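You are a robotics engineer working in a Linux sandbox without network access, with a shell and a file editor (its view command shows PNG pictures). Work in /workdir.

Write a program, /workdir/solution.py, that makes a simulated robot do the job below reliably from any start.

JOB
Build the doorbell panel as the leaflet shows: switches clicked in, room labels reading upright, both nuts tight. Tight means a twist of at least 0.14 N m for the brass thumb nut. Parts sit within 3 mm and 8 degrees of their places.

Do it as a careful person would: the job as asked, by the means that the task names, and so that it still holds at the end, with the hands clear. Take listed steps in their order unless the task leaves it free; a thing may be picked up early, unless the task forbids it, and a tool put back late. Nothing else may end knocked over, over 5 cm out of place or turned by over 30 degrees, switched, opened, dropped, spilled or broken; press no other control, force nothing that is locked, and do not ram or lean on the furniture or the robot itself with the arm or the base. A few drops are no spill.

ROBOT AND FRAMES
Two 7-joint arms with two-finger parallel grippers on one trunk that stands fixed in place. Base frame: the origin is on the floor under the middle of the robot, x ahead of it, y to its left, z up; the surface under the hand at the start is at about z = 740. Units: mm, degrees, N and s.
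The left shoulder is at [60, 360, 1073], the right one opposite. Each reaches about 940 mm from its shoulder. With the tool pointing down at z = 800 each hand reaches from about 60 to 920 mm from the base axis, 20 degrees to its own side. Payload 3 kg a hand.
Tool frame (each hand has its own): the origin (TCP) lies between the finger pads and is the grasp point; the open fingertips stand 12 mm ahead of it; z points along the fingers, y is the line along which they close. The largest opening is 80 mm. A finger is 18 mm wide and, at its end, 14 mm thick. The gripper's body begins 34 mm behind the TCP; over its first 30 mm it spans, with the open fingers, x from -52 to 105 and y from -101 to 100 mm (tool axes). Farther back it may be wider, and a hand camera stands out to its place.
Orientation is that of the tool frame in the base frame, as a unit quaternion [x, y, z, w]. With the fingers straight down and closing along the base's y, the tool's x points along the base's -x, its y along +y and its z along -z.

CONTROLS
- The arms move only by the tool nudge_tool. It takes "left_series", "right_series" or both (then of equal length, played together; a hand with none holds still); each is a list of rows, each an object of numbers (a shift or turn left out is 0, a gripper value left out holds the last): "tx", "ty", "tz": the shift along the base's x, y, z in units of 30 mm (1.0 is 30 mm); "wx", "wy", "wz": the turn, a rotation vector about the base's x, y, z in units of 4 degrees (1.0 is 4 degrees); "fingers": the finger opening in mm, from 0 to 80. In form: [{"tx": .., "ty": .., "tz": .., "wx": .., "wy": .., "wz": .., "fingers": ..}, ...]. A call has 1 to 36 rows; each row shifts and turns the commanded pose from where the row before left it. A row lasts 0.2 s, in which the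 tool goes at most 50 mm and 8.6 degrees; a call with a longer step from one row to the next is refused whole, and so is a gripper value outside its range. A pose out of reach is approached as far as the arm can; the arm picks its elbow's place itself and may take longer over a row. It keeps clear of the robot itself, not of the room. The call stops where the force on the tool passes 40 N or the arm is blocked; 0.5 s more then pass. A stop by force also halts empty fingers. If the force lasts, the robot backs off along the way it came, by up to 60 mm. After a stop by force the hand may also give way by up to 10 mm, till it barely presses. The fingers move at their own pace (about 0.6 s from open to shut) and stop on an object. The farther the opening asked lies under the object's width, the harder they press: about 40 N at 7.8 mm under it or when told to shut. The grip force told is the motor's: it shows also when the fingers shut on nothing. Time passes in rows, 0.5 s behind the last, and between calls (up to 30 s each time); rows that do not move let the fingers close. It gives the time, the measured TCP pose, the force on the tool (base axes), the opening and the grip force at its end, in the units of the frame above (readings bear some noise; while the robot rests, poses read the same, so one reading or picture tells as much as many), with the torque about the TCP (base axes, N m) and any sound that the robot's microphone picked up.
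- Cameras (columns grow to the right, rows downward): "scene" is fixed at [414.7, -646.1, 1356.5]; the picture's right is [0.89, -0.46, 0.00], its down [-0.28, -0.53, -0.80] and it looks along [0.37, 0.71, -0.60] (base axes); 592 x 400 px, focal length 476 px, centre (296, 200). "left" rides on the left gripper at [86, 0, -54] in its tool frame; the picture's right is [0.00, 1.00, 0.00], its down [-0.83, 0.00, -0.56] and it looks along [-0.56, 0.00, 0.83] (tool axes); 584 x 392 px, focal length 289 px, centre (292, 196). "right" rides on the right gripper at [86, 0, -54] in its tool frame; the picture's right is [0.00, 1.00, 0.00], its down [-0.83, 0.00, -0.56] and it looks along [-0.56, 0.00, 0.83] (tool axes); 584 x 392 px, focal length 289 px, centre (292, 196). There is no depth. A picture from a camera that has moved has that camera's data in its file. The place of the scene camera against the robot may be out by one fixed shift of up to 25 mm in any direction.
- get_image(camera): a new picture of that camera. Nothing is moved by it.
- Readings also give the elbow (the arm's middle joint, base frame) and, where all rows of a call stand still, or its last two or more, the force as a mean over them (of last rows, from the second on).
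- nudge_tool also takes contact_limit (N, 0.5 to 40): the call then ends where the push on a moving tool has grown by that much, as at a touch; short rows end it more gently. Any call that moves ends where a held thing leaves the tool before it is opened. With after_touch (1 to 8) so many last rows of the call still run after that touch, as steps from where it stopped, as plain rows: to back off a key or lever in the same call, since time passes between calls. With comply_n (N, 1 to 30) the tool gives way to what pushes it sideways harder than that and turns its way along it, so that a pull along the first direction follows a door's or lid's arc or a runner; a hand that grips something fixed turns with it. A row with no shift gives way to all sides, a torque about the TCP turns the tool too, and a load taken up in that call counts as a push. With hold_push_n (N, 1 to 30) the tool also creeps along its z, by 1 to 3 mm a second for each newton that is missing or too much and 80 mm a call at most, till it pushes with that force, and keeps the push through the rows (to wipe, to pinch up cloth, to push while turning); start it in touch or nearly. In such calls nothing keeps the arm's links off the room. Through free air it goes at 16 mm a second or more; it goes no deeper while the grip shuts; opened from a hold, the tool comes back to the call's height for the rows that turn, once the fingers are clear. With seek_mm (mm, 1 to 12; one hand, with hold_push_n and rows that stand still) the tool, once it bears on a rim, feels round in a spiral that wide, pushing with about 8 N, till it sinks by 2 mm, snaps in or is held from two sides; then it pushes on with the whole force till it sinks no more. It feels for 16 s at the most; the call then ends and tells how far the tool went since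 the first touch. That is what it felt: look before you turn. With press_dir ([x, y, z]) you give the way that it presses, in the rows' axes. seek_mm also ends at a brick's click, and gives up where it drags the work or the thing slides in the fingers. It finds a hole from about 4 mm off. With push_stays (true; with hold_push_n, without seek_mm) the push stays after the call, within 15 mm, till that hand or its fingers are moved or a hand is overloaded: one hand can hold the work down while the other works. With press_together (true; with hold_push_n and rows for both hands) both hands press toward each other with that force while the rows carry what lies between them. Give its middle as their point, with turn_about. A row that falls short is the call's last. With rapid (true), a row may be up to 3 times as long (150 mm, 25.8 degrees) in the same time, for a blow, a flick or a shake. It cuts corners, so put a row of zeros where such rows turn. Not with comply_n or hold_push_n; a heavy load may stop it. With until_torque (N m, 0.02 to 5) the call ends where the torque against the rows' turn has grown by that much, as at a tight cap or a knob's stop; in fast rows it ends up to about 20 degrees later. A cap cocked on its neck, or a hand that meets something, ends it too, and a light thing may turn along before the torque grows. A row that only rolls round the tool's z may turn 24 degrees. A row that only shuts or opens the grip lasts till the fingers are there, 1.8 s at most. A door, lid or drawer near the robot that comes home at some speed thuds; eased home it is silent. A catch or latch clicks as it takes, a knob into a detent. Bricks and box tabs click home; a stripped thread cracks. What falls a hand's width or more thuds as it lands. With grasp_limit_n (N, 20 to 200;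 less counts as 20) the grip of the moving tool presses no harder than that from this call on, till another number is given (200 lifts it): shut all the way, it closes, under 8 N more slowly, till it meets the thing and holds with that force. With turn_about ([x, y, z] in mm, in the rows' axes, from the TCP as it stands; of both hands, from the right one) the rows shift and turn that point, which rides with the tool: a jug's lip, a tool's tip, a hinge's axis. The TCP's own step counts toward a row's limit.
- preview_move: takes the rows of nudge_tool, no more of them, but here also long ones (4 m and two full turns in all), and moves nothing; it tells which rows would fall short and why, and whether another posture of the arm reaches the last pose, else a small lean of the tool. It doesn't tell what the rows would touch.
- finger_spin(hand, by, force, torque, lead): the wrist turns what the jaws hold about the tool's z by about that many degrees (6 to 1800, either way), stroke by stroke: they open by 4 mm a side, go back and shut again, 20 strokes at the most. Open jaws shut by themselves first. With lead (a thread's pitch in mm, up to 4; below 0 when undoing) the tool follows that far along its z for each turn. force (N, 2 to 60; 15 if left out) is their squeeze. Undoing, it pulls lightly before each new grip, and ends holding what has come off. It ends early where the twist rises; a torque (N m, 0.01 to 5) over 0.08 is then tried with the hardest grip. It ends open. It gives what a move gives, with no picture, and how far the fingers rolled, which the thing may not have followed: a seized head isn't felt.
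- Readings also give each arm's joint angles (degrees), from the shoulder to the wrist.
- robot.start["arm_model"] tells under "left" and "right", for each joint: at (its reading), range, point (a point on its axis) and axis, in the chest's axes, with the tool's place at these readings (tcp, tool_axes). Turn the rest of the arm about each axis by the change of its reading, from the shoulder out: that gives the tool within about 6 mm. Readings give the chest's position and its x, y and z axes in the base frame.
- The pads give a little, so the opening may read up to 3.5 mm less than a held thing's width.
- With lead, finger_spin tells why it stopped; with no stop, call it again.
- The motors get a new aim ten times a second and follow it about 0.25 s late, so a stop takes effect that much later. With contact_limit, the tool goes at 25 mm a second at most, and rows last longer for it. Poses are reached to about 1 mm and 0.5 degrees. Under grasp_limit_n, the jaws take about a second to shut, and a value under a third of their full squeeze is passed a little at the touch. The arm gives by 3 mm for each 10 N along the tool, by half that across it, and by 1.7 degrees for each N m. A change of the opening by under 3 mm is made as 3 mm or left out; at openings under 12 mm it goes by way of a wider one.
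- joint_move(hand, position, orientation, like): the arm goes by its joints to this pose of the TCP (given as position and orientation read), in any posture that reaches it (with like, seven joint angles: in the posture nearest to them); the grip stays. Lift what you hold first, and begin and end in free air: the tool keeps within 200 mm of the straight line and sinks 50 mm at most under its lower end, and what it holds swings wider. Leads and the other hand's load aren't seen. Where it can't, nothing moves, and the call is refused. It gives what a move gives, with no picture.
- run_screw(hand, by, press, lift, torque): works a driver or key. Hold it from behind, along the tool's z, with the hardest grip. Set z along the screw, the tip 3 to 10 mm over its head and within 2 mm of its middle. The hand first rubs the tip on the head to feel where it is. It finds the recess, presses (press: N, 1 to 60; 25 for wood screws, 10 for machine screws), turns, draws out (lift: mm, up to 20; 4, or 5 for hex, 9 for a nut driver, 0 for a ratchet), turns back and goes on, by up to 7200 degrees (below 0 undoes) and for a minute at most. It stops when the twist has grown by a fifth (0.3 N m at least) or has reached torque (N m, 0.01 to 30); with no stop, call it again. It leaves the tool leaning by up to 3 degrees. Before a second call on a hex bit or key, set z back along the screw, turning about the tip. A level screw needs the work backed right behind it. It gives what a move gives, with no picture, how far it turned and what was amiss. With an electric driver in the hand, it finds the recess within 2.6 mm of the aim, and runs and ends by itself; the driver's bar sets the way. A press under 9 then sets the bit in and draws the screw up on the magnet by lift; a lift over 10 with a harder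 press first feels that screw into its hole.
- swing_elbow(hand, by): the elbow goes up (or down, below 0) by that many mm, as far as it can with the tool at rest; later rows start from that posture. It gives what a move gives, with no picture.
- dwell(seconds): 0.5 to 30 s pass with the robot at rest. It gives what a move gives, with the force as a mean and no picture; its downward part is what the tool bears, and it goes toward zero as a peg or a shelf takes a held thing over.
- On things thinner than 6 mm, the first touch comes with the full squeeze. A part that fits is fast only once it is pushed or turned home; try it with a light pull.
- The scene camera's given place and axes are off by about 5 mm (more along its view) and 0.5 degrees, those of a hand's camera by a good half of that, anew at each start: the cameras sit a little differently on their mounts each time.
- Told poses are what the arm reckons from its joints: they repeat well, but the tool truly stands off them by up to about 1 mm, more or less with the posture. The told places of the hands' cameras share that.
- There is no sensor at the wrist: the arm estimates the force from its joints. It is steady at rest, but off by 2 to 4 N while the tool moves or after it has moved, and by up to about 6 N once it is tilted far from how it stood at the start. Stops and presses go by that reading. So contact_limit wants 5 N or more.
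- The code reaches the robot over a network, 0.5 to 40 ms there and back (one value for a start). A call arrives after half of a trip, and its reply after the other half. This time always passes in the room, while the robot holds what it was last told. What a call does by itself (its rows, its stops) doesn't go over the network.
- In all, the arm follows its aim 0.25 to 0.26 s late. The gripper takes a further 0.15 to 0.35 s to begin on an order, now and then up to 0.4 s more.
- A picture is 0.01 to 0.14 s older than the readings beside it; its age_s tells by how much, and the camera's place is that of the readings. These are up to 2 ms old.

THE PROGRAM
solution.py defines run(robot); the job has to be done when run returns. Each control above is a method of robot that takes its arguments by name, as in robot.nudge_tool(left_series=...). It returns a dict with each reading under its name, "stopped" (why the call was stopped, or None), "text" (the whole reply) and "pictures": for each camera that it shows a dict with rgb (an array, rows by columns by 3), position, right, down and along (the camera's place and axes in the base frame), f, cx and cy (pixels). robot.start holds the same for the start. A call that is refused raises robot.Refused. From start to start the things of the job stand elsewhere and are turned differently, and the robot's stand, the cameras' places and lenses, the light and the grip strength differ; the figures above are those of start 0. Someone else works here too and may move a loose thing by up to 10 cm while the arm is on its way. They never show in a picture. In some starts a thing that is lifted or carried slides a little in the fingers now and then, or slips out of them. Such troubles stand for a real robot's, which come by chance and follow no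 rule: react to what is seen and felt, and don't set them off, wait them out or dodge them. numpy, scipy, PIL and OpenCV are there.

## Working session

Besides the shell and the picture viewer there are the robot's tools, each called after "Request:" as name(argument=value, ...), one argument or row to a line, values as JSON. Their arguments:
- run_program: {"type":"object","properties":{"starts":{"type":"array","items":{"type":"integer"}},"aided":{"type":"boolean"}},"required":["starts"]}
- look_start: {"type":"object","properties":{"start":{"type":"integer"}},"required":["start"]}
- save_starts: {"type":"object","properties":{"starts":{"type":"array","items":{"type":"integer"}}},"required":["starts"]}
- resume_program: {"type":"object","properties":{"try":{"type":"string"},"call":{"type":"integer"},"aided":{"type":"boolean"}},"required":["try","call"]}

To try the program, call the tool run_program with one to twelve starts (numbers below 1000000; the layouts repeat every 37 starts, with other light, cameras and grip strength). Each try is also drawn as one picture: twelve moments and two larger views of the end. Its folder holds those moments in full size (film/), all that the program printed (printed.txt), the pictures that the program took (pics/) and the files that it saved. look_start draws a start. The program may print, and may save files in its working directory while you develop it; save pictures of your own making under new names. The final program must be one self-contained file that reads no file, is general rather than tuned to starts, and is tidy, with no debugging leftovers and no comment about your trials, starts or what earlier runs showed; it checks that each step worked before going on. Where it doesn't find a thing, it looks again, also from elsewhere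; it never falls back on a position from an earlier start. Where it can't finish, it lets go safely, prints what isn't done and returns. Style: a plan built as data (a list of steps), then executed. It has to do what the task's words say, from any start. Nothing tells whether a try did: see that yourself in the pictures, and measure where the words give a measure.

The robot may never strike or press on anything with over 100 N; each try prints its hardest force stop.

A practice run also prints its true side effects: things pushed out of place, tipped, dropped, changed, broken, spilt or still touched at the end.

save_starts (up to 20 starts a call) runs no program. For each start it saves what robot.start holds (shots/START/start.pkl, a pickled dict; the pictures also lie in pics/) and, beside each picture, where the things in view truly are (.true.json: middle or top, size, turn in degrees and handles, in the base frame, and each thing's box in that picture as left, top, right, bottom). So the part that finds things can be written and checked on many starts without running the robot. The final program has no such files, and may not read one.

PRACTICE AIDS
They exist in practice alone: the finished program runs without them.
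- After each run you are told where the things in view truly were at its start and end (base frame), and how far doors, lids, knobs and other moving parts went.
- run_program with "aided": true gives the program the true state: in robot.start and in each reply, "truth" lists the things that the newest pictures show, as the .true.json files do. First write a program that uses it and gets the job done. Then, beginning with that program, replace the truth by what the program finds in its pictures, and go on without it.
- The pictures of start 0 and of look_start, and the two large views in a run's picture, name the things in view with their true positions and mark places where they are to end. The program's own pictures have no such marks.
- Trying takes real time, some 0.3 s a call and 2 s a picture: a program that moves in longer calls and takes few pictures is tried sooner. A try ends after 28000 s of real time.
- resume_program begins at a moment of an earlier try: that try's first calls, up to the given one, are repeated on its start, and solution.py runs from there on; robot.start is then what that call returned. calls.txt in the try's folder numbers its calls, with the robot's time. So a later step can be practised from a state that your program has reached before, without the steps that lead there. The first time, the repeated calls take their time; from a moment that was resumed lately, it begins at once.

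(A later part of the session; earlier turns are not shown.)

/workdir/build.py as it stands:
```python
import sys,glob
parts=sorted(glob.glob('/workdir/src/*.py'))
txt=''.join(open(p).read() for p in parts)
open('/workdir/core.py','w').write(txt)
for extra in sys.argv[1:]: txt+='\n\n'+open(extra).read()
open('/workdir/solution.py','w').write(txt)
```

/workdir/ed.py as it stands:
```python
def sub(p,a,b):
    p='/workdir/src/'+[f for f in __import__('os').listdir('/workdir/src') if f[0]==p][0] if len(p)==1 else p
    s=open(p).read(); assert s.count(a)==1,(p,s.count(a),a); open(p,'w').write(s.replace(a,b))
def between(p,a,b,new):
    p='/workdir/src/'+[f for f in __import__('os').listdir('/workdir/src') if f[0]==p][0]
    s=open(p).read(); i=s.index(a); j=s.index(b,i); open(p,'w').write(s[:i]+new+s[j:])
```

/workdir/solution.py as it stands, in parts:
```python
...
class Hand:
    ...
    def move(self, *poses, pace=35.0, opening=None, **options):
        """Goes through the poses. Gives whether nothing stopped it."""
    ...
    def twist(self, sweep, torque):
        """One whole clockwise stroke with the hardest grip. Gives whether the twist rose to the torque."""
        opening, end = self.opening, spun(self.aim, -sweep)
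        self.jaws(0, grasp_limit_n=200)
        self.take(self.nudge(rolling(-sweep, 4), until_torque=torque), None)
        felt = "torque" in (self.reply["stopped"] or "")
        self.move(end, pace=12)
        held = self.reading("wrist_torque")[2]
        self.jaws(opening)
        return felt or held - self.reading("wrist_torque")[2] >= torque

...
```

Request:
resume_program(
  try="026_start9",
  call=247,
  aided=true,
)

```text
start 9: the program ran to its end; ended at 478 s after 25 calls; force stops 0; side effects: none; picture: runs/059_start9/film.png
truly, at the start (base frame, mm): bell back plate middle [738.0, -24.0, 768.0], turned -96.0 degrees; bell button middle [841.0, 262.0, 753.0], turned 100.0 degrees; red room label middle [748.0, -235.0, 756.0], turned -64.0 degrees; bell button middle [752.0, 183.0, 753.0], turned 91.0 degrees; yellow room label middle [686.0, -266.0, 756.0], turned -64.0 degrees; bell button middle [752.0, 125.0, 753.0], turned 91.0 degrees; blue room label middle [811.0, -204.0, 756.0], turned -64.0 degrees; bell cover middle [786.0, -312.0, 756.0], turned -64.0 degrees; bell switch middle [756.0, 346.0, 750.0], turned -29.0 degrees; bell switch middle [677.0, 182.0, 754.0], turned -89.0 degrees; bell switch middle [677.0, 124.0, 754.0], turned -89.0 degrees; brass thumb nut middle [826.0, 223.0, 752.0], turned 91.0 degrees; brass thumb nut middle [827.0, 143.0, 752.0], turned 91.0 degrees; teal cover tray middle [770.0, -279.0, 746.0], turned -64.0 degrees; teal switch tray middle [752.0, 183.0, 746.0], turned -89.0 degrees
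truly, at the end (base frame, mm): bell back plate middle [649.0, -12.0, 768.0], turned -96.0 degrees; bell button middle [580.0, -4.0, 785.0], turned -176.0 degrees; red room label middle [722.0, -20.0, 773.0], turned -96.0 degrees; bell button middle [637.0, -10.0, 785.0], turned 84.0 degrees; yellow room label middle [664.0, -14.0, 773.0], turned -96.0 degrees; bell button middle [695.0, -17.0, 785.0], turned 84.0 degrees; blue room label middle [606.0, -7.0, 773.0], turned -96.0 degrees; bell cover middle [650.0, -12.0, 773.0], turned -96.0 degrees; brass thumb nut middle [826.0, 223.0, 752.0], turned 91.0 degrees; brass thumb nut middle [749.0, -23.0, 793.0], turned 73.0 degrees; teal switch tray middle [752.0, 183.0, 746.0], turned -89.0 degrees; teal cover tray middle [770.0, -279.0, 746.0], turned -64.0 degrees; doorbell leaflet middle [1057.0, 24.0, 873.0], turned -91.0 degrees
```

```bash
cd /workdir && for d in $(ls -d runs/* | tail -4); do grep "^R" $d/trace.txt; done
```

```text
R start 0 4.242078443656151 ([75.0, -96.0], 444.8)
R ([75.0, -96.0], 457.7)
R ([74.0, -96.0], 469.8)
R ([74.0, -96.0], 478.9)
R ([74.0, -96.0], 491.8)
R start 1 4.242078443656151 ([75.0, -96.0], 444.8)
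R ([74.0, -96.0], 455.3)
R ([74.0, -96.0], 464.2)
R ([73.0, -97.0], 473.5)
R ([73.0, -97.0], 482.4)
R start 2 4.242078443656151 ([75.0, -96.0], 444.8)
R ([74.0, -96.0], 456.4)
R ([73.0, -96.0], 468.5)
R ([72.0, -96.0], 480.7)
R ([71.0, -96.0], 492.9)
R start 3 4.242078443656151 ([75.0, -96.0], 444.8)
R ([74.0, -96.0], 452.4)
R ([73.0, -97.0], 461.1)
R ([73.0, -96.0], 469.7)
R ([73.0, -96.0], 478.1)
```

```bash
cd /workdir && cat > /tmp/e.py <<'E'
from ed import *
sub('d','''        self.move(end, pace=12)
''','''        self.move(end, pace=5)
''')
sub('d','''"""One whole clockwise stroke with the hardest grip.''','''"""One whole, slow clockwise stroke with the hardest grip.''')
E
PYTHONPATH=/workdir python3 /tmp/e.py; python3 build.py; awk 'length>120{print FILENAME": "FNR": "length}' src/*; python3 -c "import ast;ast.parse(open('solution.py').read())"; grep -n "open(\|pickle\|truth\|print(" solution.py; wc -l solution.py; cp -r src src_v2
```

```text
896:def footprint(kind, margin=0.0):
1098:    ground = footprint(kind, 14.0 if kind.tipped and kind.small else 2.0)
1179:    relief, ground = Relief(bench.trays + bench.loose, 4), footprint(BACK_PLATE)
1486:        points = np.vstack([underside(load.grip.width, load.grip.width), apply(load.held, footprint(load.kind)),
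1813:        print(f"{step.name}: {trouble}")
1827:    print("Not done: " + "; ".join(undone) if undone else "The doorbell panel is built.")
1827 solution.py
```

Request:
run_program(
  starts=[7105,18233,29361,40489,51617,62745,73873,85001,96129,107257,118385,129513],
)

```text
start 7105: the program ran to its end; ended at 691 s after 356 calls; force stops 0; side effects: none; picture: runs/060_start7105/film.png
truly, at the start (base frame, mm): bell back plate middle [759.0, -28.0, 768.0], turned -90.0 degrees; bell button middle [773.0, 357.0, 749.0], turned 142.0 degrees; red room label middle [722.0, -198.0, 756.0], turned -82.0 degrees; bell button middle [745.0, 170.0, 753.0], turned 90.0 degrees; yellow room label middle [652.0, -208.0, 756.0], turned -82.0 degrees; bell button middle [745.0, 112.0, 753.0], turned 90.0 degrees; blue room label middle [791.0, -188.0, 756.0], turned -82.0 degrees; bell cover middle [734.0, -284.0, 756.0], turned -82.0 degrees; bell switch middle [731.0, 247.0, 754.0], turned -109.0 degrees; bell switch middle [670.0, 170.0, 754.0], turned -90.0 degrees; bell switch middle [670.0, 112.0, 754.0], turned -90.0 degrees; brass thumb nut middle [820.0, 210.0, 752.0], turned 90.0 degrees; brass thumb nut middle [820.0, 130.0, 752.0], turned 90.0 degrees; teal cover tray middle [729.0, -248.0, 746.0], turned -82.0 degrees; teal switch tray middle [745.0, 170.0, 746.0], turned -90.0 degrees
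truly, at the end (base frame, mm): bell back plate middle [762.0, -26.0, 768.0], turned -90.0 degrees; bell button middle [692.0, -26.0, 785.0], turned 142.0 degrees; red room label middle [835.0, -27.0, 773.0], turned -90.0 degrees; bell button middle [750.0, -26.0, 785.0], turned 90.0 degrees; yellow room label middle [777.0, -26.0, 773.0], turned -90.0 degrees; bell button middle [808.0, -27.0, 785.0], turned 45.0 degrees; blue room label middle [719.0, -26.0, 773.0], turned -90.0 degrees; bell cover middle [762.0, -27.0, 773.0], turned -90.0 degrees; brass thumb nut middle [662.0, -26.0, 793.0], turned 71.0 degrees; brass thumb nut middle [862.0, -27.0, 793.0], turned 71.0 degrees; teal cover tray middle [729.0, -248.0, 746.0], turned -82.0 degrees; teal switch tray middle [745.0, 170.0, 746.0], turned -90.0 degrees
The doorbell panel is built.

start 18233: the program ran to its end; ended at 690 s after 341 calls; force stops 0; side effects: none; picture: runs/060_start18233/film.png
truly, at the start (base frame, mm): bell back plate middle [759.0, -29.0, 768.0], turned -95.0 degrees; bell button middle [671.0, 342.0, 749.0], turned 80.0 degrees; red room label middle [722.0, -165.0, 756.0], turned -88.0 degrees; bell button middle [745.0, 170.0, 753.0], turned 90.0 degrees; yellow room label middle [652.0, -167.0, 756.0], turned -88.0 degrees; bell button middle [745.0, 112.0, 753.0], turned 90.0 degrees; blue room label middle [792.0, -163.0, 756.0], turned -88.0 degrees; bell cover middle [724.0, -251.0, 756.0], turned -88.0 degrees; bell switch middle [651.0, 286.0, 750.0], turned 168.0 degrees; bell switch middle [670.0, 170.0, 754.0], turned -90.0 degrees; bell switch middle [670.0, 112.0, 754.0], turned -90.0 degrees; brass thumb nut middle [820.0, 210.0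, 752.0], turned 90.0 degrees; brass thumb nut middle [820.0, 130.0, 752.0], turned 90.0 degrees; teal cover tray middle [723.0, -215.0, 746.0], turned -88.0 degrees; teal switch tray middle [745.0, 170.0, 746.0], turned -90.0 degrees
truly, at the end (base frame, mm): bell back plate middle [762.0, -28.0, 768.0], turned -96.0 degrees; bell button middle [692.0, -21.0, 785.0], turned 74.0 degrees; red room label middle [834.0, -36.0, 773.0], turned -96.0 degrees; bell button middle [749.0, -27.0, 785.0], turned 84.0 degrees; yellow room label middle [776.0, -29.0, 773.0], turned -96.0 degrees; bell button middle [807.0, -33.0, 785.0], turned 39.0 degrees; blue room label middle [719.0, -24.0, 773.0], turned -96.0 degrees; bell cover middle [762.0, -29.0, 773.0], turned -96.0 degrees; brass thumb nut middle [663.0, -18.0, 793.0], turned 65.0 degrees; brass thumb nut middle [861.0, -38.0, 793.0], turned 65.0 degrees; teal cover tray middle [723.0, -215.0, 746.0], turned -88.0 degrees; teal switch tray middle [745.0, 170.0, 746.0], turned -90.0 degrees
The doorbell panel is built.

start 29361: the program ran to its end; ended at 650 s after 321 calls; force stops 0; side effects: none; picture: runs/060_start29361/film.png
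truly, at the start (base frame, mm): bell back plate middle [774.0, 17.0, 768.0], turned -103.0 degrees; bell button middle [681.0, 359.0, 749.0], turned -50.0 degrees; red room label middle [733.0, -152.0, 756.0], turned -89.0 degrees; bell button middle [745.0, 220.0, 753.0], turned 90.0 degrees; yellow room label middle [663.0, -152.0, 756.0], turned -89.0 degrees; bell button middle [745.0, 162.0, 753.0], turned 90.0 degrees; blue room label middle [803.0, -151.0, 756.0], turned -89.0 degrees; bell cover middle [734.0, -238.0, 756.0], turned -89.0 degrees; bell switch middle [745.0, 387.0, 750.0], turned 79.0 degrees; bell switch middle [670.0, 220.0, 754.0], turned -90.0 degrees; bell switch middle [670.0, 162.0, 754.0], turned -90.0 degrees; brass thumb nut middle [820.0, 260.0, 752.0], turned 90.0 degrees; brass thumb nut middle [820.0, 180.0, 752.0], turned 90.0 degrees; teal switch tray middle [745.0, 220.0, 746.0], turned -90.0 degrees; teal cover tray middle [733.0, -202.0, 746.0], turned -89.0 degrees
truly, at the end (base frame, mm): bell back plate middle [773.0, 19.0, 768.0], turned -102.0 degrees; bell button middle [705.0, 33.0, 785.0], turned -61.0 degrees; red room label middle [844.0, 4.0, 773.0], turned -102.0 degrees; bell button middle [761.0, 21.0, 785.0], turned 78.0 degrees; yellow room label middle [788.0, 16.0, 773.0], turned -102.0 degrees; bell button middle [818.0, 10.0, 785.0], turned 33.0 degrees; blue room label middle [731.0, 27.0, 773.0], turned -102.0 degrees; bell cover middle [774.0, 19.0, 773.0], turned -102.0 degrees; brass thumb nut middle [676.0, 39.0, 793.0], turned 59.0 degrees; brass thumb nut middle [871.0, -2.0, 793.0], turned 57.0 degrees; teal switch tray middle [745.0, 220.0, 746.0], turned -90.0 degrees; teal cover tray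 middle [733.0, -202.0, 746.0], turned -89.0 degrees
The doorbell panel is built.

start 40489: the program ran to its end; ended at 734 s after 378 calls; force stops 0; side effects: none; picture: runs/060_start40489/film.png
truly, at the start (base frame, mm): bell back plate middle [813.0, -38.0, 768.0], turned -92.0 degrees; bell button middle [801.0, 299.0, 749.0], turned 89.0 degrees; red room label middle [739.0, -210.0, 756.0], turned -83.0 degrees; bell button middle [745.0, 170.0, 753.0], turned 90.0 degrees; yellow room label middle [669.0, -218.0, 756.0], turned -83.0 degrees; bell button middle [745.0, 112.0, 753.0], turned 90.0 degrees; blue room label middle [808.0, -201.0, 756.0], turned -83.0 degrees; bell cover middle [749.0, -295.0, 756.0], turned -83.0 degrees; bell switch middle [733.0, 334.0, 750.0], turned -89.0 degrees; bell switch middle [670.0, 170.0, 754.0], turned -90.0 degrees; bell switch middle [670.0, 112.0, 754.0], turned -90.0 degrees; brass thumb nut middle [820.0, 210.0, 752.0], turned 90.0 degrees; brass thumb nut middle [820.0, 130.0, 752.0], turned 90.0 degrees; teal cover tray middle [745.0, -259.0, 746.0], turned -83.0 degrees; teal switch tray middle [745.0, 170.0, 746.0], turned -90.0 degrees
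truly, at the end (base frame, mm): bell back plate middle [816.0, -39.0, 768.0], turned -92.0 degrees; bell button middle [745.0, -37.0, 785.0], turned 11.0 degrees; red room label middle [888.0, -41.0, 773.0], turned -92.0 degrees; bell button middle [804.0, -38.0, 785.0], turned 88.0 degrees; yellow room label middle [831.0, -39.0, 773.0], turned -92.0 degrees; bell button middle [861.0, -40.0, 785.0], turned 43.0 degrees; blue room label middle [773.0, -37.0, 773.0], turned -92.0 degrees; bell cover middle [816.0, -39.0, 773.0], turned -92.0 degrees; brass thumb nut middle [716.0, -35.0, 793.0], turned 72.0 degrees; brass thumb nut middle [916.0, -42.0, 793.0], turned 72.0 degrees; teal cover tray middle [745.0, -259.0, 746.0], turned -83.0 degrees; teal switch tray middle [745.0, 170.0, 746.0], turned -90.0 degrees
put the cover on: the cover sits askew in the fingers
The doorbell panel is built.

start 51617: the program ran to its end; ended at 970 s after 444 calls; force stops 0; side effects: none; picture: runs/060_start51617/film.png
truly, at the start (base frame, mm): bell back plate middle [705.0, -48.0, 768.0], turned 99.0 degrees; bell button middle [812.0, 286.0, 749.0], turned 52.0 degrees; red room label middle [745.0, -223.0, 756.0], turned -98.0 degrees; bell button middle [745.0, 170.0, 753.0], turned 90.0 degrees; yellow room label middle [676.0, -212.0, 756.0], turned -98.0 degrees; bell button middle [745.0, 112.0, 753.0], turned 90.0 degrees; blue room label middle [815.0, -233.0, 756.0], turned -98.0 degrees; bell cover middle [733.0, -308.0, 756.0], turned -98.0 degrees; bell switch middle [743.0, 333.0, 750.0], turned -5.0 degrees; bell switch middle [670.0, 170.0, 754.0], turned -90.0 degrees; bell switch middle [670.0, 112.0, 754.0], turned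 -90.0 degrees; brass thumb nut middle [820.0, 210.0, 752.0], turned 90.0 degrees; brass thumb nut middle [820.0, 130.0, 752.0], turned 90.0 degrees; teal cover tray middle [738.0, -272.0, 746.0], turned -98.0 degrees; teal switch tray middle [745.0, 170.0, 746.0], turned -90.0 degrees
truly, at the end (base frame, mm): bell back plate middle [706.0, -46.0, 768.0], turned 100.0 degrees; bell button middle [776.0, -34.0, 785.0], turned -14.0 degrees; red room label middle [635.0, -58.0, 773.0], turned 100.0 degrees; bell button middle [719.0, -44.0, 785.0], turned 100.0 degrees; yellow room label middle [692.0, -48.0, 773.0], turned 99.0 degrees; bell button middle [662.0, -54.0, 785.0], turned 56.0 degrees; blue room label middle [749.0, -39.0, 773.0], turned 100.0 degrees; bell cover middle [706.0, -47.0, 773.0], turned 100.0 degrees; brass thumb nut middle [805.0, -29.0, 793.0], turned 83.0 degrees; brass thumb nut middle [608.0, -63.0, 793.0], turned 67.0 degrees; teal cover tray middle [738.0, -272.0, 746.0], turned -98.0 degrees; teal switch tray middle [745.0, 170.0, 746.0], turned -90.0 degrees
set button 3: no button could be taken
The doorbell panel is built.

start 62745: the program ran to its end; ended at 757 s after 346 calls; force stops 1, the hardest at 40 N; side effects: none; picture: runs/060_start62745/film.png
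truly, at the start (base frame, mm): bell back plate middle [789.0, -52.0, 768.0], turned -94.0 degrees; bell button middle [818.0, 322.0, 749.0], turned -133.0 degrees; red room label middle [728.0, -248.0, 756.0], turned -79.0 degrees; bell button middle [745.0, 170.0, 753.0], turned 90.0 degrees; yellow room label middle [660.0, -261.0, 756.0], turned -79.0 degrees; bell button middle [745.0, 112.0, 753.0], turned 90.0 degrees; blue room label middle [797.0, -234.0, 756.0], turned -79.0 degrees; bell cover middle [745.0, -332.0, 756.0], turned -79.0 degrees; bell switch middle [655.0, 306.0, 750.0], turned -116.0 degrees; bell switch middle [670.0, 170.0, 754.0], turned -90.0 degrees; bell switch middle [670.0, 112.0, 754.0], turned -90.0 degrees; brass thumb nut middle [820.0, 210.0, 752.0], turned 90.0 degrees; brass thumb nut middle [820.0, 130.0, 752.0], turned 90.0 degrees; teal cover tray middle [738.0, -297.0, 746.0], turned -79.0 degrees; teal switch tray middle [745.0, 170.0, 746.0], turned -90.0 degrees
truly, at the end (base frame, mm): bell back plate middle [790.0, -53.0, 768.0], turned -94.0 degrees; bell button middle [720.0, -49.0, 785.0], turned -138.0 degrees; red room label middle [862.0, -58.0, 773.0], turned -94.0 degrees; bell button middle [778.0, -52.0, 785.0], turned 96.0 degrees; yellow room label middle [805.0, -54.0, 773.0], turned -94.0 degrees; bell button middle [835.0, -56.0, 785.0], turned 42.0 degrees; blue room label middle [747.0, -51.0, 773.0], turned -94.0 degrees; bell cover middle [790.0, -54.0, 773.0], turned -94.0 degrees; brass thumb nut middle [690.0, -47.0, 793.0], turned 68.0 degrees; brass thumb nut middle [890.0, -60.0, 793.0], turned 67.0 degrees; teal cover tray middle [738.0, -298.0, 746.0], turned -78.0 degrees; teal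 switch tray middle [745.0, 170.0, 746.0], turned -90.0 degrees
put the cover on: the cover slipped out of the fingers
The doorbell panel is built.

start 73873: the program ran to its end; ended at 685 s after 325 calls; force stops 0; side effects: none; picture: runs/060_start73873/film.png
truly, at the start (base frame, mm): bell back plate middle [757.0, -44.0, 768.0], turned 78.0 degrees; bell button middle [760.0, 311.0, 749.0], turned -149.0 degrees; red room label middle [750.0, -224.0, 756.0], turned -97.0 degrees; bell button middle [745.0, 170.0, 753.0], turned 90.0 degrees; yellow room label middle [680.0, -216.0, 756.0], turned -97.0 degrees; bell button middle [745.0, 112.0, 753.0], turned 90.0 degrees; blue room label middle [819.0, -232.0, 756.0], turned -97.0 degrees; bell cover middle [739.0, -309.0, 756.0], turned -97.0 degrees; bell switch middle [713.0, 322.0, 750.0], turned -63.0 degrees; bell switch middle [670.0, 170.0, 754.0], turned -90.0 degrees; bell switch middle [670.0, 112.0, 754.0], turned -90.0 degrees; brass thumb nut middle [820.0, 210.0, 752.0], turned 90.0 degrees; brass thumb nut middle [820.0, 130.0, 752.0], turned 90.0 degrees; teal cover tray middle [744.0, -274.0, 746.0], turned -97.0 degrees; teal switch tray middle [745.0, 170.0, 746.0], turned -90.0 degrees
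truly, at the end (base frame, mm): bell back plate middle [758.0, -44.0, 768.0], turned 77.0 degrees; bell button middle [826.0, -60.0, 785.0], turned -162.0 degrees; red room label middle [687.0, -27.0, 773.0], turned 77.0 degrees; bell button middle [770.0, -46.0, 785.0], turned 77.0 degrees; yellow room label middle [743.0, -41.0, 773.0], turned 77.0 degrees; bell button middle [713.0, -33.0, 785.0], turned 32.0 degrees; blue room label middle [800.0, -54.0, 773.0], turned 77.0 degrees; bell cover middle [757.0, -44.0, 773.0], turned 77.0 degrees; brass thumb nut middle [855.0, -66.0, 793.0], turned 59.0 degrees; brass thumb nut middle [660.0, -22.0, 793.0], turned 61.0 degrees; teal cover tray middle [744.0, -274.0, 746.0], turned -97.0 degrees; teal switch tray middle [745.0, 170.0, 746.0], turned -90.0 degrees
The doorbell panel is built.

start 85001: the program ran to its end; ended at 674 s after 324 calls; force stops 0; side effects: none; picture: runs/060_start85001/film.png
truly, at the start (base frame, mm): bell back plate middle [715.0, 8.0, 768.0], turned 73.0 degrees; bell button middle [650.0, 381.0, 749.0], turned 141.0 degrees; red room label middle [747.0, -195.0, 756.0], turned -81.0 degrees; bell button middle [745.0, 220.0, 753.0], turned 90.0 degrees; yellow room label middle [678.0, -207.0, 756.0], turned -81.0 degrees; bell button middle [745.0, 162.0, 753.0], turned 90.0 degrees; blue room label middle [816.0, -184.0, 756.0], turned -81.0 degrees; bell cover middle [761.0, -280.0, 756.0], turned -81.0 degrees; bell switch middle [753.0, 371.0, 750.0], turned -72.0 degrees; bell switch middle [670.0, 220.0, 754.0], turned -90.0 degrees; bell switch middle [670.0, 162.0, 754.0], turned -90.0 degrees; brass thumb nut middle [820.0, 260.0, 752.0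], turned 90.0 degrees; brass thumb nut middle [820.0, 180.0, 752.0], turned 90.0 degrees; teal cover tray middle [755.0, -245.0, 746.0], turned -81.0 degrees; teal switch tray middle [745.0, 220.0, 746.0], turned -90.0 degrees
truly, at the end (base frame, mm): bell back plate middle [715.0, 9.0, 768.0], turned 73.0 degrees; bell button middle [782.0, -12.0, 785.0], turned 125.0 degrees; red room label middle [645.0, 30.0, 773.0], turned 73.0 degrees; bell button middle [727.0, 5.0, 785.0], turned 73.0 degrees; yellow room label middle [701.0, 13.0, 773.0], turned 73.0 degrees; bell button middle [671.0, 22.0, 785.0], turned 28.0 degrees; blue room label middle [756.0, -4.0, 773.0], turned 73.0 degrees; bell cover middle [714.0, 8.0, 773.0], turned 73.0 degrees; brass thumb nut middle [810.0, -20.0, 793.0], turned 42.0 degrees; brass thumb nut middle [619.0, 38.0, 793.0], turned 53.0 degrees; teal cover tray middle [755.0, -245.0, 746.0], turned -81.0 degrees; teal switch tray middle [745.0, 220.0, 746.0], turned -90.0 degrees
The doorbell panel is built.

start 96129: the program ran to its end; ended at 786 s after 388 calls; force stops 0; side effects: none; picture: runs/060_start96129/film.png
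truly, at the start (base frame, mm): bell back plate middle [805.0, -75.0, 768.0], turned -80.0 degrees; bell button middle [845.0, 263.0, 749.0], turned -41.0 degrees; red room label middle [750.0, -242.0, 756.0], turned -81.0 degrees; bell button middle [795.0, 120.0, 753.0], turned 90.0 degrees; yellow room label middle [681.0, -254.0, 756.0], turned -81.0 degrees; bell button middle [795.0, 62.0, 753.0], turned 90.0 degrees; blue room label middle [819.0, -231.0, 756.0], turned -81.0 degrees; bell cover middle [764.0, -327.0, 756.0], turned -81.0 degrees; bell switch middle [796.0, 238.0, 750.0], turned 22.0 degrees; bell switch middle [720.0, 120.0, 754.0], turned -90.0 degrees; bell switch middle [720.0, 62.0, 754.0], turned -90.0 degrees; brass thumb nut middle [870.0, 160.0, 752.0], turned 90.0 degrees; brass thumb nut middle [870.0, 80.0, 752.0], turned 90.0 degrees; teal cover tray middle [758.0, -292.0, 746.0], turned -81.0 degrees; teal switch tray middle [795.0, 120.0, 746.0], turned -90.0 degrees
truly, at the end (base frame, mm): bell back plate middle [805.0, -77.0, 768.0], turned -80.0 degrees; bell button middle [736.0, -89.0, 785.0], turned -31.0 degrees; red room label middle [876.0, -63.0, 773.0], turned -80.0 degrees; bell button middle [793.0, -79.0, 785.0], turned 100.0 degrees; yellow room label middle [819.0, -74.0, 773.0], turned -80.0 degrees; bell button middle [850.0, -68.0, 785.0], turned 146.0 degrees; blue room label middle [762.0, -84.0, 773.0], turned -79.0 degrees; bell cover middle [805.0, -76.0, 773.0], turned -80.0 degrees; brass thumb nut middle [707.0, -95.0, 793.0], turned 77.0 degrees; brass thumb nut middle [903.0, -58.0, 793.0], turned 78.0 degrees; teal cover tray middle [758.0, -292.0, 746.0], turned -81.0 degrees
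set nut 2 on its stud: the nut slipped out of the fingers
The doorbell panel is built.

start 107257: the program ran to its end; ended at 732 s after 381 calls; force stops 0; side effects: none; picture: runs/060_start107257/film.png
truly, at the start (base frame, mm): bell back plate middle [737.0, -101.0, 768.0], turned 89.0 degrees; bell button middle [732.0, 146.0, 753.0], turned -149.0 degrees; red room label middle [746.0, -305.0, 756.0], turned -58.0 degrees; bell button middle [745.0, 70.0, 753.0], turned 90.0 degrees; yellow room label middle [687.0, -342.0, 756.0], turned -58.0 degrees; bell button middle [745.0, 12.0, 753.0], turned 90.0 degrees; blue room label middle [806.0, -268.0, 756.0], turned -58.0 degrees; bell cover middle [792.0, -378.0, 756.0], turned -58.0 degrees; bell switch middle [734.0, 201.0, 750.0], turned -77.0 degrees; bell switch middle [670.0, 70.0, 754.0], turned -90.0 degrees; bell switch middle [670.0, 12.0, 754.0], turned -90.0 degrees; brass thumb nut middle [820.0, 110.0, 752.0], turned 90.0 degrees; brass thumb nut middle [820.0, 30.0, 752.0], turned 90.0 degrees; teal cover tray middle [773.0, -347.0, 746.0], turned -58.0 degrees; teal switch tray middle [745.0, 70.0, 746.0], turned -90.0 degrees
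truly, at the end (base frame, mm): bell back plate middle [737.0, -101.0, 768.0], turned 89.0 degrees; bell button middle [808.0, -103.0, 785.0], turned -150.0 degrees; red room label middle [665.0, -100.0, 773.0], turned 89.0 degrees; bell button middle [750.0, -102.0, 785.0], turned 89.0 degrees; yellow room label middle [723.0, -101.0, 773.0], turned 89.0 degrees; bell button middle [692.0, -101.0, 785.0], turned 44.0 degrees; blue room label middle [781.0, -102.0, 773.0], turned 89.0 degrees; bell cover middle [737.0, -101.0, 773.0], turned 89.0 degrees; brass thumb nut middle [837.0, -103.0, 793.0], turned 83.0 degrees; brass thumb nut middle [637.0, -99.0, 793.0], turned 79.0 degrees; teal cover tray middle [773.0, -347.0, 746.0], turned -58.0 degrees
The doorbell panel is built.

start 118385: the program ran to its end; ended at 656 s after 336 calls; force stops 0; side effects: none; picture: runs/060_start118385/film.png
truly, at the start (base frame, mm): bell back plate middle [741.0, -37.0, 768.0], turned -104.0 degrees; bell button middle [722.0, 288.0, 749.0], turned 144.0 degrees; red room label middle [742.0, -196.0, 756.0], turned -90.0 degrees; bell button middle [745.0, 170.0, 753.0], turned 90.0 degrees; yellow room label middle [672.0, -195.0, 756.0], turned -90.0 degrees; bell button middle [745.0, 112.0, 753.0], turned 90.0 degrees; blue room label middle [812.0, -196.0, 756.0], turned -90.0 degrees; bell cover middle [741.0, -282.0, 756.0], turned -90.0 degrees; bell switch middle [635.0, 240.0, 754.0], turned 47.0 degrees; bell switch middle [670.0, 170.0, 754.0], turned -90.0 degrees; bell switch middle [670.0, 112.0, 754.0], turned -90.0 degrees; brass thumb nut middle [820.0, 210.0, 752.0], turned 90.0 degrees; brass thumb nut middle [820.0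, 130.0, 752.0], turned 90.0 degrees; teal cover tray middle [741.0, -246.0, 746.0], turned -90.0 degrees; teal switch tray middle [745.0, 170.0, 746.0], turned -90.0 degrees
truly, at the end (base frame, mm): bell back plate middle [740.0, -36.0, 768.0], turned -104.0 degrees; bell button middle [672.0, -20.0, 785.0], turned -139.0 degrees; red room label middle [811.0, -53.0, 773.0], turned -104.0 degrees; bell button middle [728.0, -33.0, 785.0], turned 76.0 degrees; yellow room label middle [755.0, -40.0, 773.0], turned -103.0 degrees; bell button middle [785.0, -47.0, 785.0], turned 32.0 degrees; blue room label middle [698.0, -26.0, 773.0], turned -104.0 degrees; bell cover middle [740.0, -36.0, 773.0], turned -104.0 degrees; brass thumb nut middle [643.0, -13.0, 793.0], turned -9.0 degrees; brass thumb nut middle [838.0, -60.0, 793.0], turned 57.0 degrees; teal cover tray middle [741.0, -246.0, 746.0], turned -90.0 degrees; teal switch tray middle [745.0, 170.0, 746.0], turned -90.0 degrees
The doorbell panel is built.

start 129513: the program ran to its end; ended at 630 s after 319 calls; force stops 0; side effects: none; picture: runs/060_start129513/film.png
truly, at the start (base frame, mm): bell back plate middle [792.0, 59.0, 768.0], turned -96.0 degrees; bell button middle [845.0, 356.0, 753.0], turned 63.0 degrees; red room label middle [691.0, -109.0, 756.0], turned -90.0 degrees; bell button middle [745.0, 270.0, 753.0], turned 90.0 degrees; yellow room label middle [621.0, -110.0, 756.0], turned -90.0 degrees; bell button middle [745.0, 212.0, 753.0], turned 90.0 degrees; blue room label middle [761.0, -109.0, 756.0], turned -90.0 degrees; bell cover middle [691.0, -195.0, 756.0], turned -90.0 degrees; bell switch middle [767.0, 434.0, 750.0], turned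 0.0 degrees; bell switch middle [670.0, 270.0, 754.0], turned -90.0 degrees; bell switch middle [670.0, 212.0, 754.0], turned -90.0 degrees; brass thumb nut middle [820.0, 310.0, 752.0], turned 90.0 degrees; brass thumb nut middle [820.0, 230.0, 752.0], turned 90.0 degrees; teal cover tray middle [691.0, -159.0, 746.0], turned -90.0 degrees; teal switch tray middle [745.0, 270.0, 746.0], turned -90.0 degrees
truly, at the end (base frame, mm): bell back plate middle [792.0, 59.0, 768.0], turned -96.0 degrees; bell button middle [722.0, 65.0, 785.0], turned 58.0 degrees; red room label middle [864.0, 52.0, 773.0], turned -96.0 degrees; bell button middle [780.0, 60.0, 785.0], turned 85.0 degrees; yellow room label middle [806.0, 57.0, 773.0], turned -96.0 degrees; bell button middle [837.0, 54.0, 785.0], turned 40.0 degrees; blue room label middle [749.0, 63.0, 773.0], turned -95.0 degrees; bell cover middle [792.0, 58.0, 773.0], turned -95.0 degrees; brass thumb nut middle [692.0, 68.0, 793.0], turned 74.0 degrees; brass thumb nut middle [891.0, 49.0, 793.0], turned 73.0 degrees; teal switch tray middle [745.0, 270.0, 746.0], turned -90.0 degrees; teal cover tray middle [691.0, -159.0, 746.0], turned -90.0 degrees
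The doorbell panel is built.
```

```bash
cd /workdir && wc -l solution.py && cp solution.py /tmp/sol_before.py && python3 build.py && cmp solution.py /tmp/sol_before.py && echo same && ls runs | tail -20 && grep -n "open(\|pickle\|truth\|imwrite\|np.save\|np.load" solution.py | head
```

```text
1827 solution.py
same
054_start600006
054_start777
054_start889
055_start9
056_start9
057_start9
058_start9
059_start9
060_start107257
060_start118385
060_start129513
060_start18233
060_start29361
060_start40489
060_start51617
060_start62745
060_start7105
060_start73873
060_start85001
060_start96129
```

```bash
cd /workdir && ls runs/060* -d && for d in runs/060*; do echo == $d; ls $d | head -20; done | head -80
```

```text
runs/060_start107257
runs/060_start118385
runs/060_start129513
runs/060_start18233
runs/060_start29361
runs/060_start40489
runs/060_start51617
runs/060_start62745
runs/060_start7105
runs/060_start73873
runs/060_start85001
runs/060_start96129
== runs/060_start107257
calls.txt
film
film.png
pics
printed.txt
solution.py
== runs/060_start118385
calls.txt
film
film.png
pics
printed.txt
solution.py
== runs/060_start129513
calls.txt
film
film.png
pics
printed.txt
solution.py
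== runs/060_start18233
calls.txt
film
film.png
pics
printed.txt
solution.py
== runs/060_start29361
calls.txt
film
film.png
pics
printed.txt
solution.py
== runs/060_start40489
calls.txt
film
film.png
pics
printed.txt
solution.py
== runs/060_start51617
calls.txt
film
film.png
pics
printed.txt
solution.py
== runs/060_start62745
calls.txt
film
film.png
pics
printed.txt
solution.py
== runs/060_start7105
calls.txt
film
film.png
pics
printed.txt
solution.py
== runs/060_start73873
calls.txt
film
film.png
pics
printed.txt
solution.py
== runs/060_start85001
calls.txt
film
film.png
pics
printed.txt
solution.py
== runs/060_start96129
calls.txt
film
```

```bash
cd /workdir && cmp runs/060_start51617/solution.py solution.py && echo identical; for s in 51617 62745 118385; do echo == $s; cat runs/060_start$s/printed.txt; wc -l runs/060_start$s/calls.txt; done; head -5 runs/060_start62745/calls.txt | cut -c1-300; grep -n -i "stop\|force" runs/060_start62745/calls.txt | cut -c1-250 | head -30
```

```text
identical
== 51617
set button 3: no button could be taken
The doorbell panel is built.
444 runs/060_start51617/calls.txt
== 62745
put the cover on: the cover slipped out of the fingers
The doorbell panel is built.
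346 runs/060_start62745/calls.txt
== 118385
The doorbell panel is built.
336 runs/060_start118385/calls.txt
1 0.0 s get_image
2 0.2 s get_image
3 2.8 s nudge_tool
4 4.7 s nudge_tool
5 4.7 s get_image
```

```bash
cd /workdir && cat src/h_plan.py && cat lk.py
```

```text
# ---------------------------------------------------------------- the plan

@dataclass(frozen=True)
class Step:
    name: str
    action: object
    arguments: tuple = ()
    vital: bool = True      # the later steps cannot be done without it


PLAN = [
    Step("find the parts", Builder.survey),
    Step("draw the back plate within reach", Builder.draw_plate_near),
    *[Step(f"click in switch {number}", Builder.mount, (BELL_SWITCH, x, DECK, Builder.click_in))
      for number, x in enumerate(SWITCH_X, 1)],
    *[Step(f"set the {kind.name} upright", Builder.mount, (kind, x, DECK, Builder.insert))
      for kind, x in zip(LABELS, LABEL_X)],
    *[Step(f"set button {number}", Builder.mount, (BELL_BUTTON, x, BUTTON_SEAT, Builder.insert))
      for number, x in enumerate(SWITCH_X, 1)],
    Step("put the cover on", Builder.mount, (BELL_COVER, 0.0, DECK, Builder.insert)),
    *[step for number, x in enumerate(STUD_X, 1) for step in (
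        Step(f"set nut {number} on its stud", Builder.mount, (THUMB_NUT, x, NUT_START, Builder.insert)),
        Step(f"tighten nut {number}", Builder.tighten, (x,), vital=False))],
    Step("slide the panel back to where the plate lay", Builder.put_plate_back),
]
ATTEMPTS = 5


def attempt(builder, action, *arguments):
    """Gives None if the action went through, else what went wrong."""
    try:
        action(builder, *arguments)
    except (Setback, builder.robot.Refused, ValueError, cv2.error) as trouble:
        return str(trouble)
    return None


def carry_out(builder, step):
    """Tries a step, a few times at most, till it goes through. Gives whether it did."""
    for _ in range(ATTEMPTS):
        trouble = attempt(builder, step.action, *step.arguments)
        if trouble is None:
            return True
        print(f"{step.name}: {trouble}")
        attempt(builder, Builder.recover)
    return False


def run(robot):
    builder = Builder(robot)
    undone = [step.name for step in PLAN]
    for step in PLAN:
        if carry_out(builder, step):
            undone.remove(step.name)
        elif step.vital:
            break
    attempt(builder, Builder.withdraw)
    print("Not done: " + "; ".join(undone) if undone else "The doorbell panel is built.")
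# lk.py RUN cols scale callnumbers...  -> v/a.png
import sys
from ds import *
log=load(sys.argv[1]); ims=[]
for n in sys.argv[4:]:
    o=dec(log[int(n)][2]); ims.append(np.clip((list(o['pictures'].values())[0]['rgb'][:,:,::-1]/255.)**.7*255,0,255).astype(np.uint8).copy())
mont(ims,'v/a.png',int(sys.argv[2]),float(sys.argv[3]),sys.argv[4:])
```

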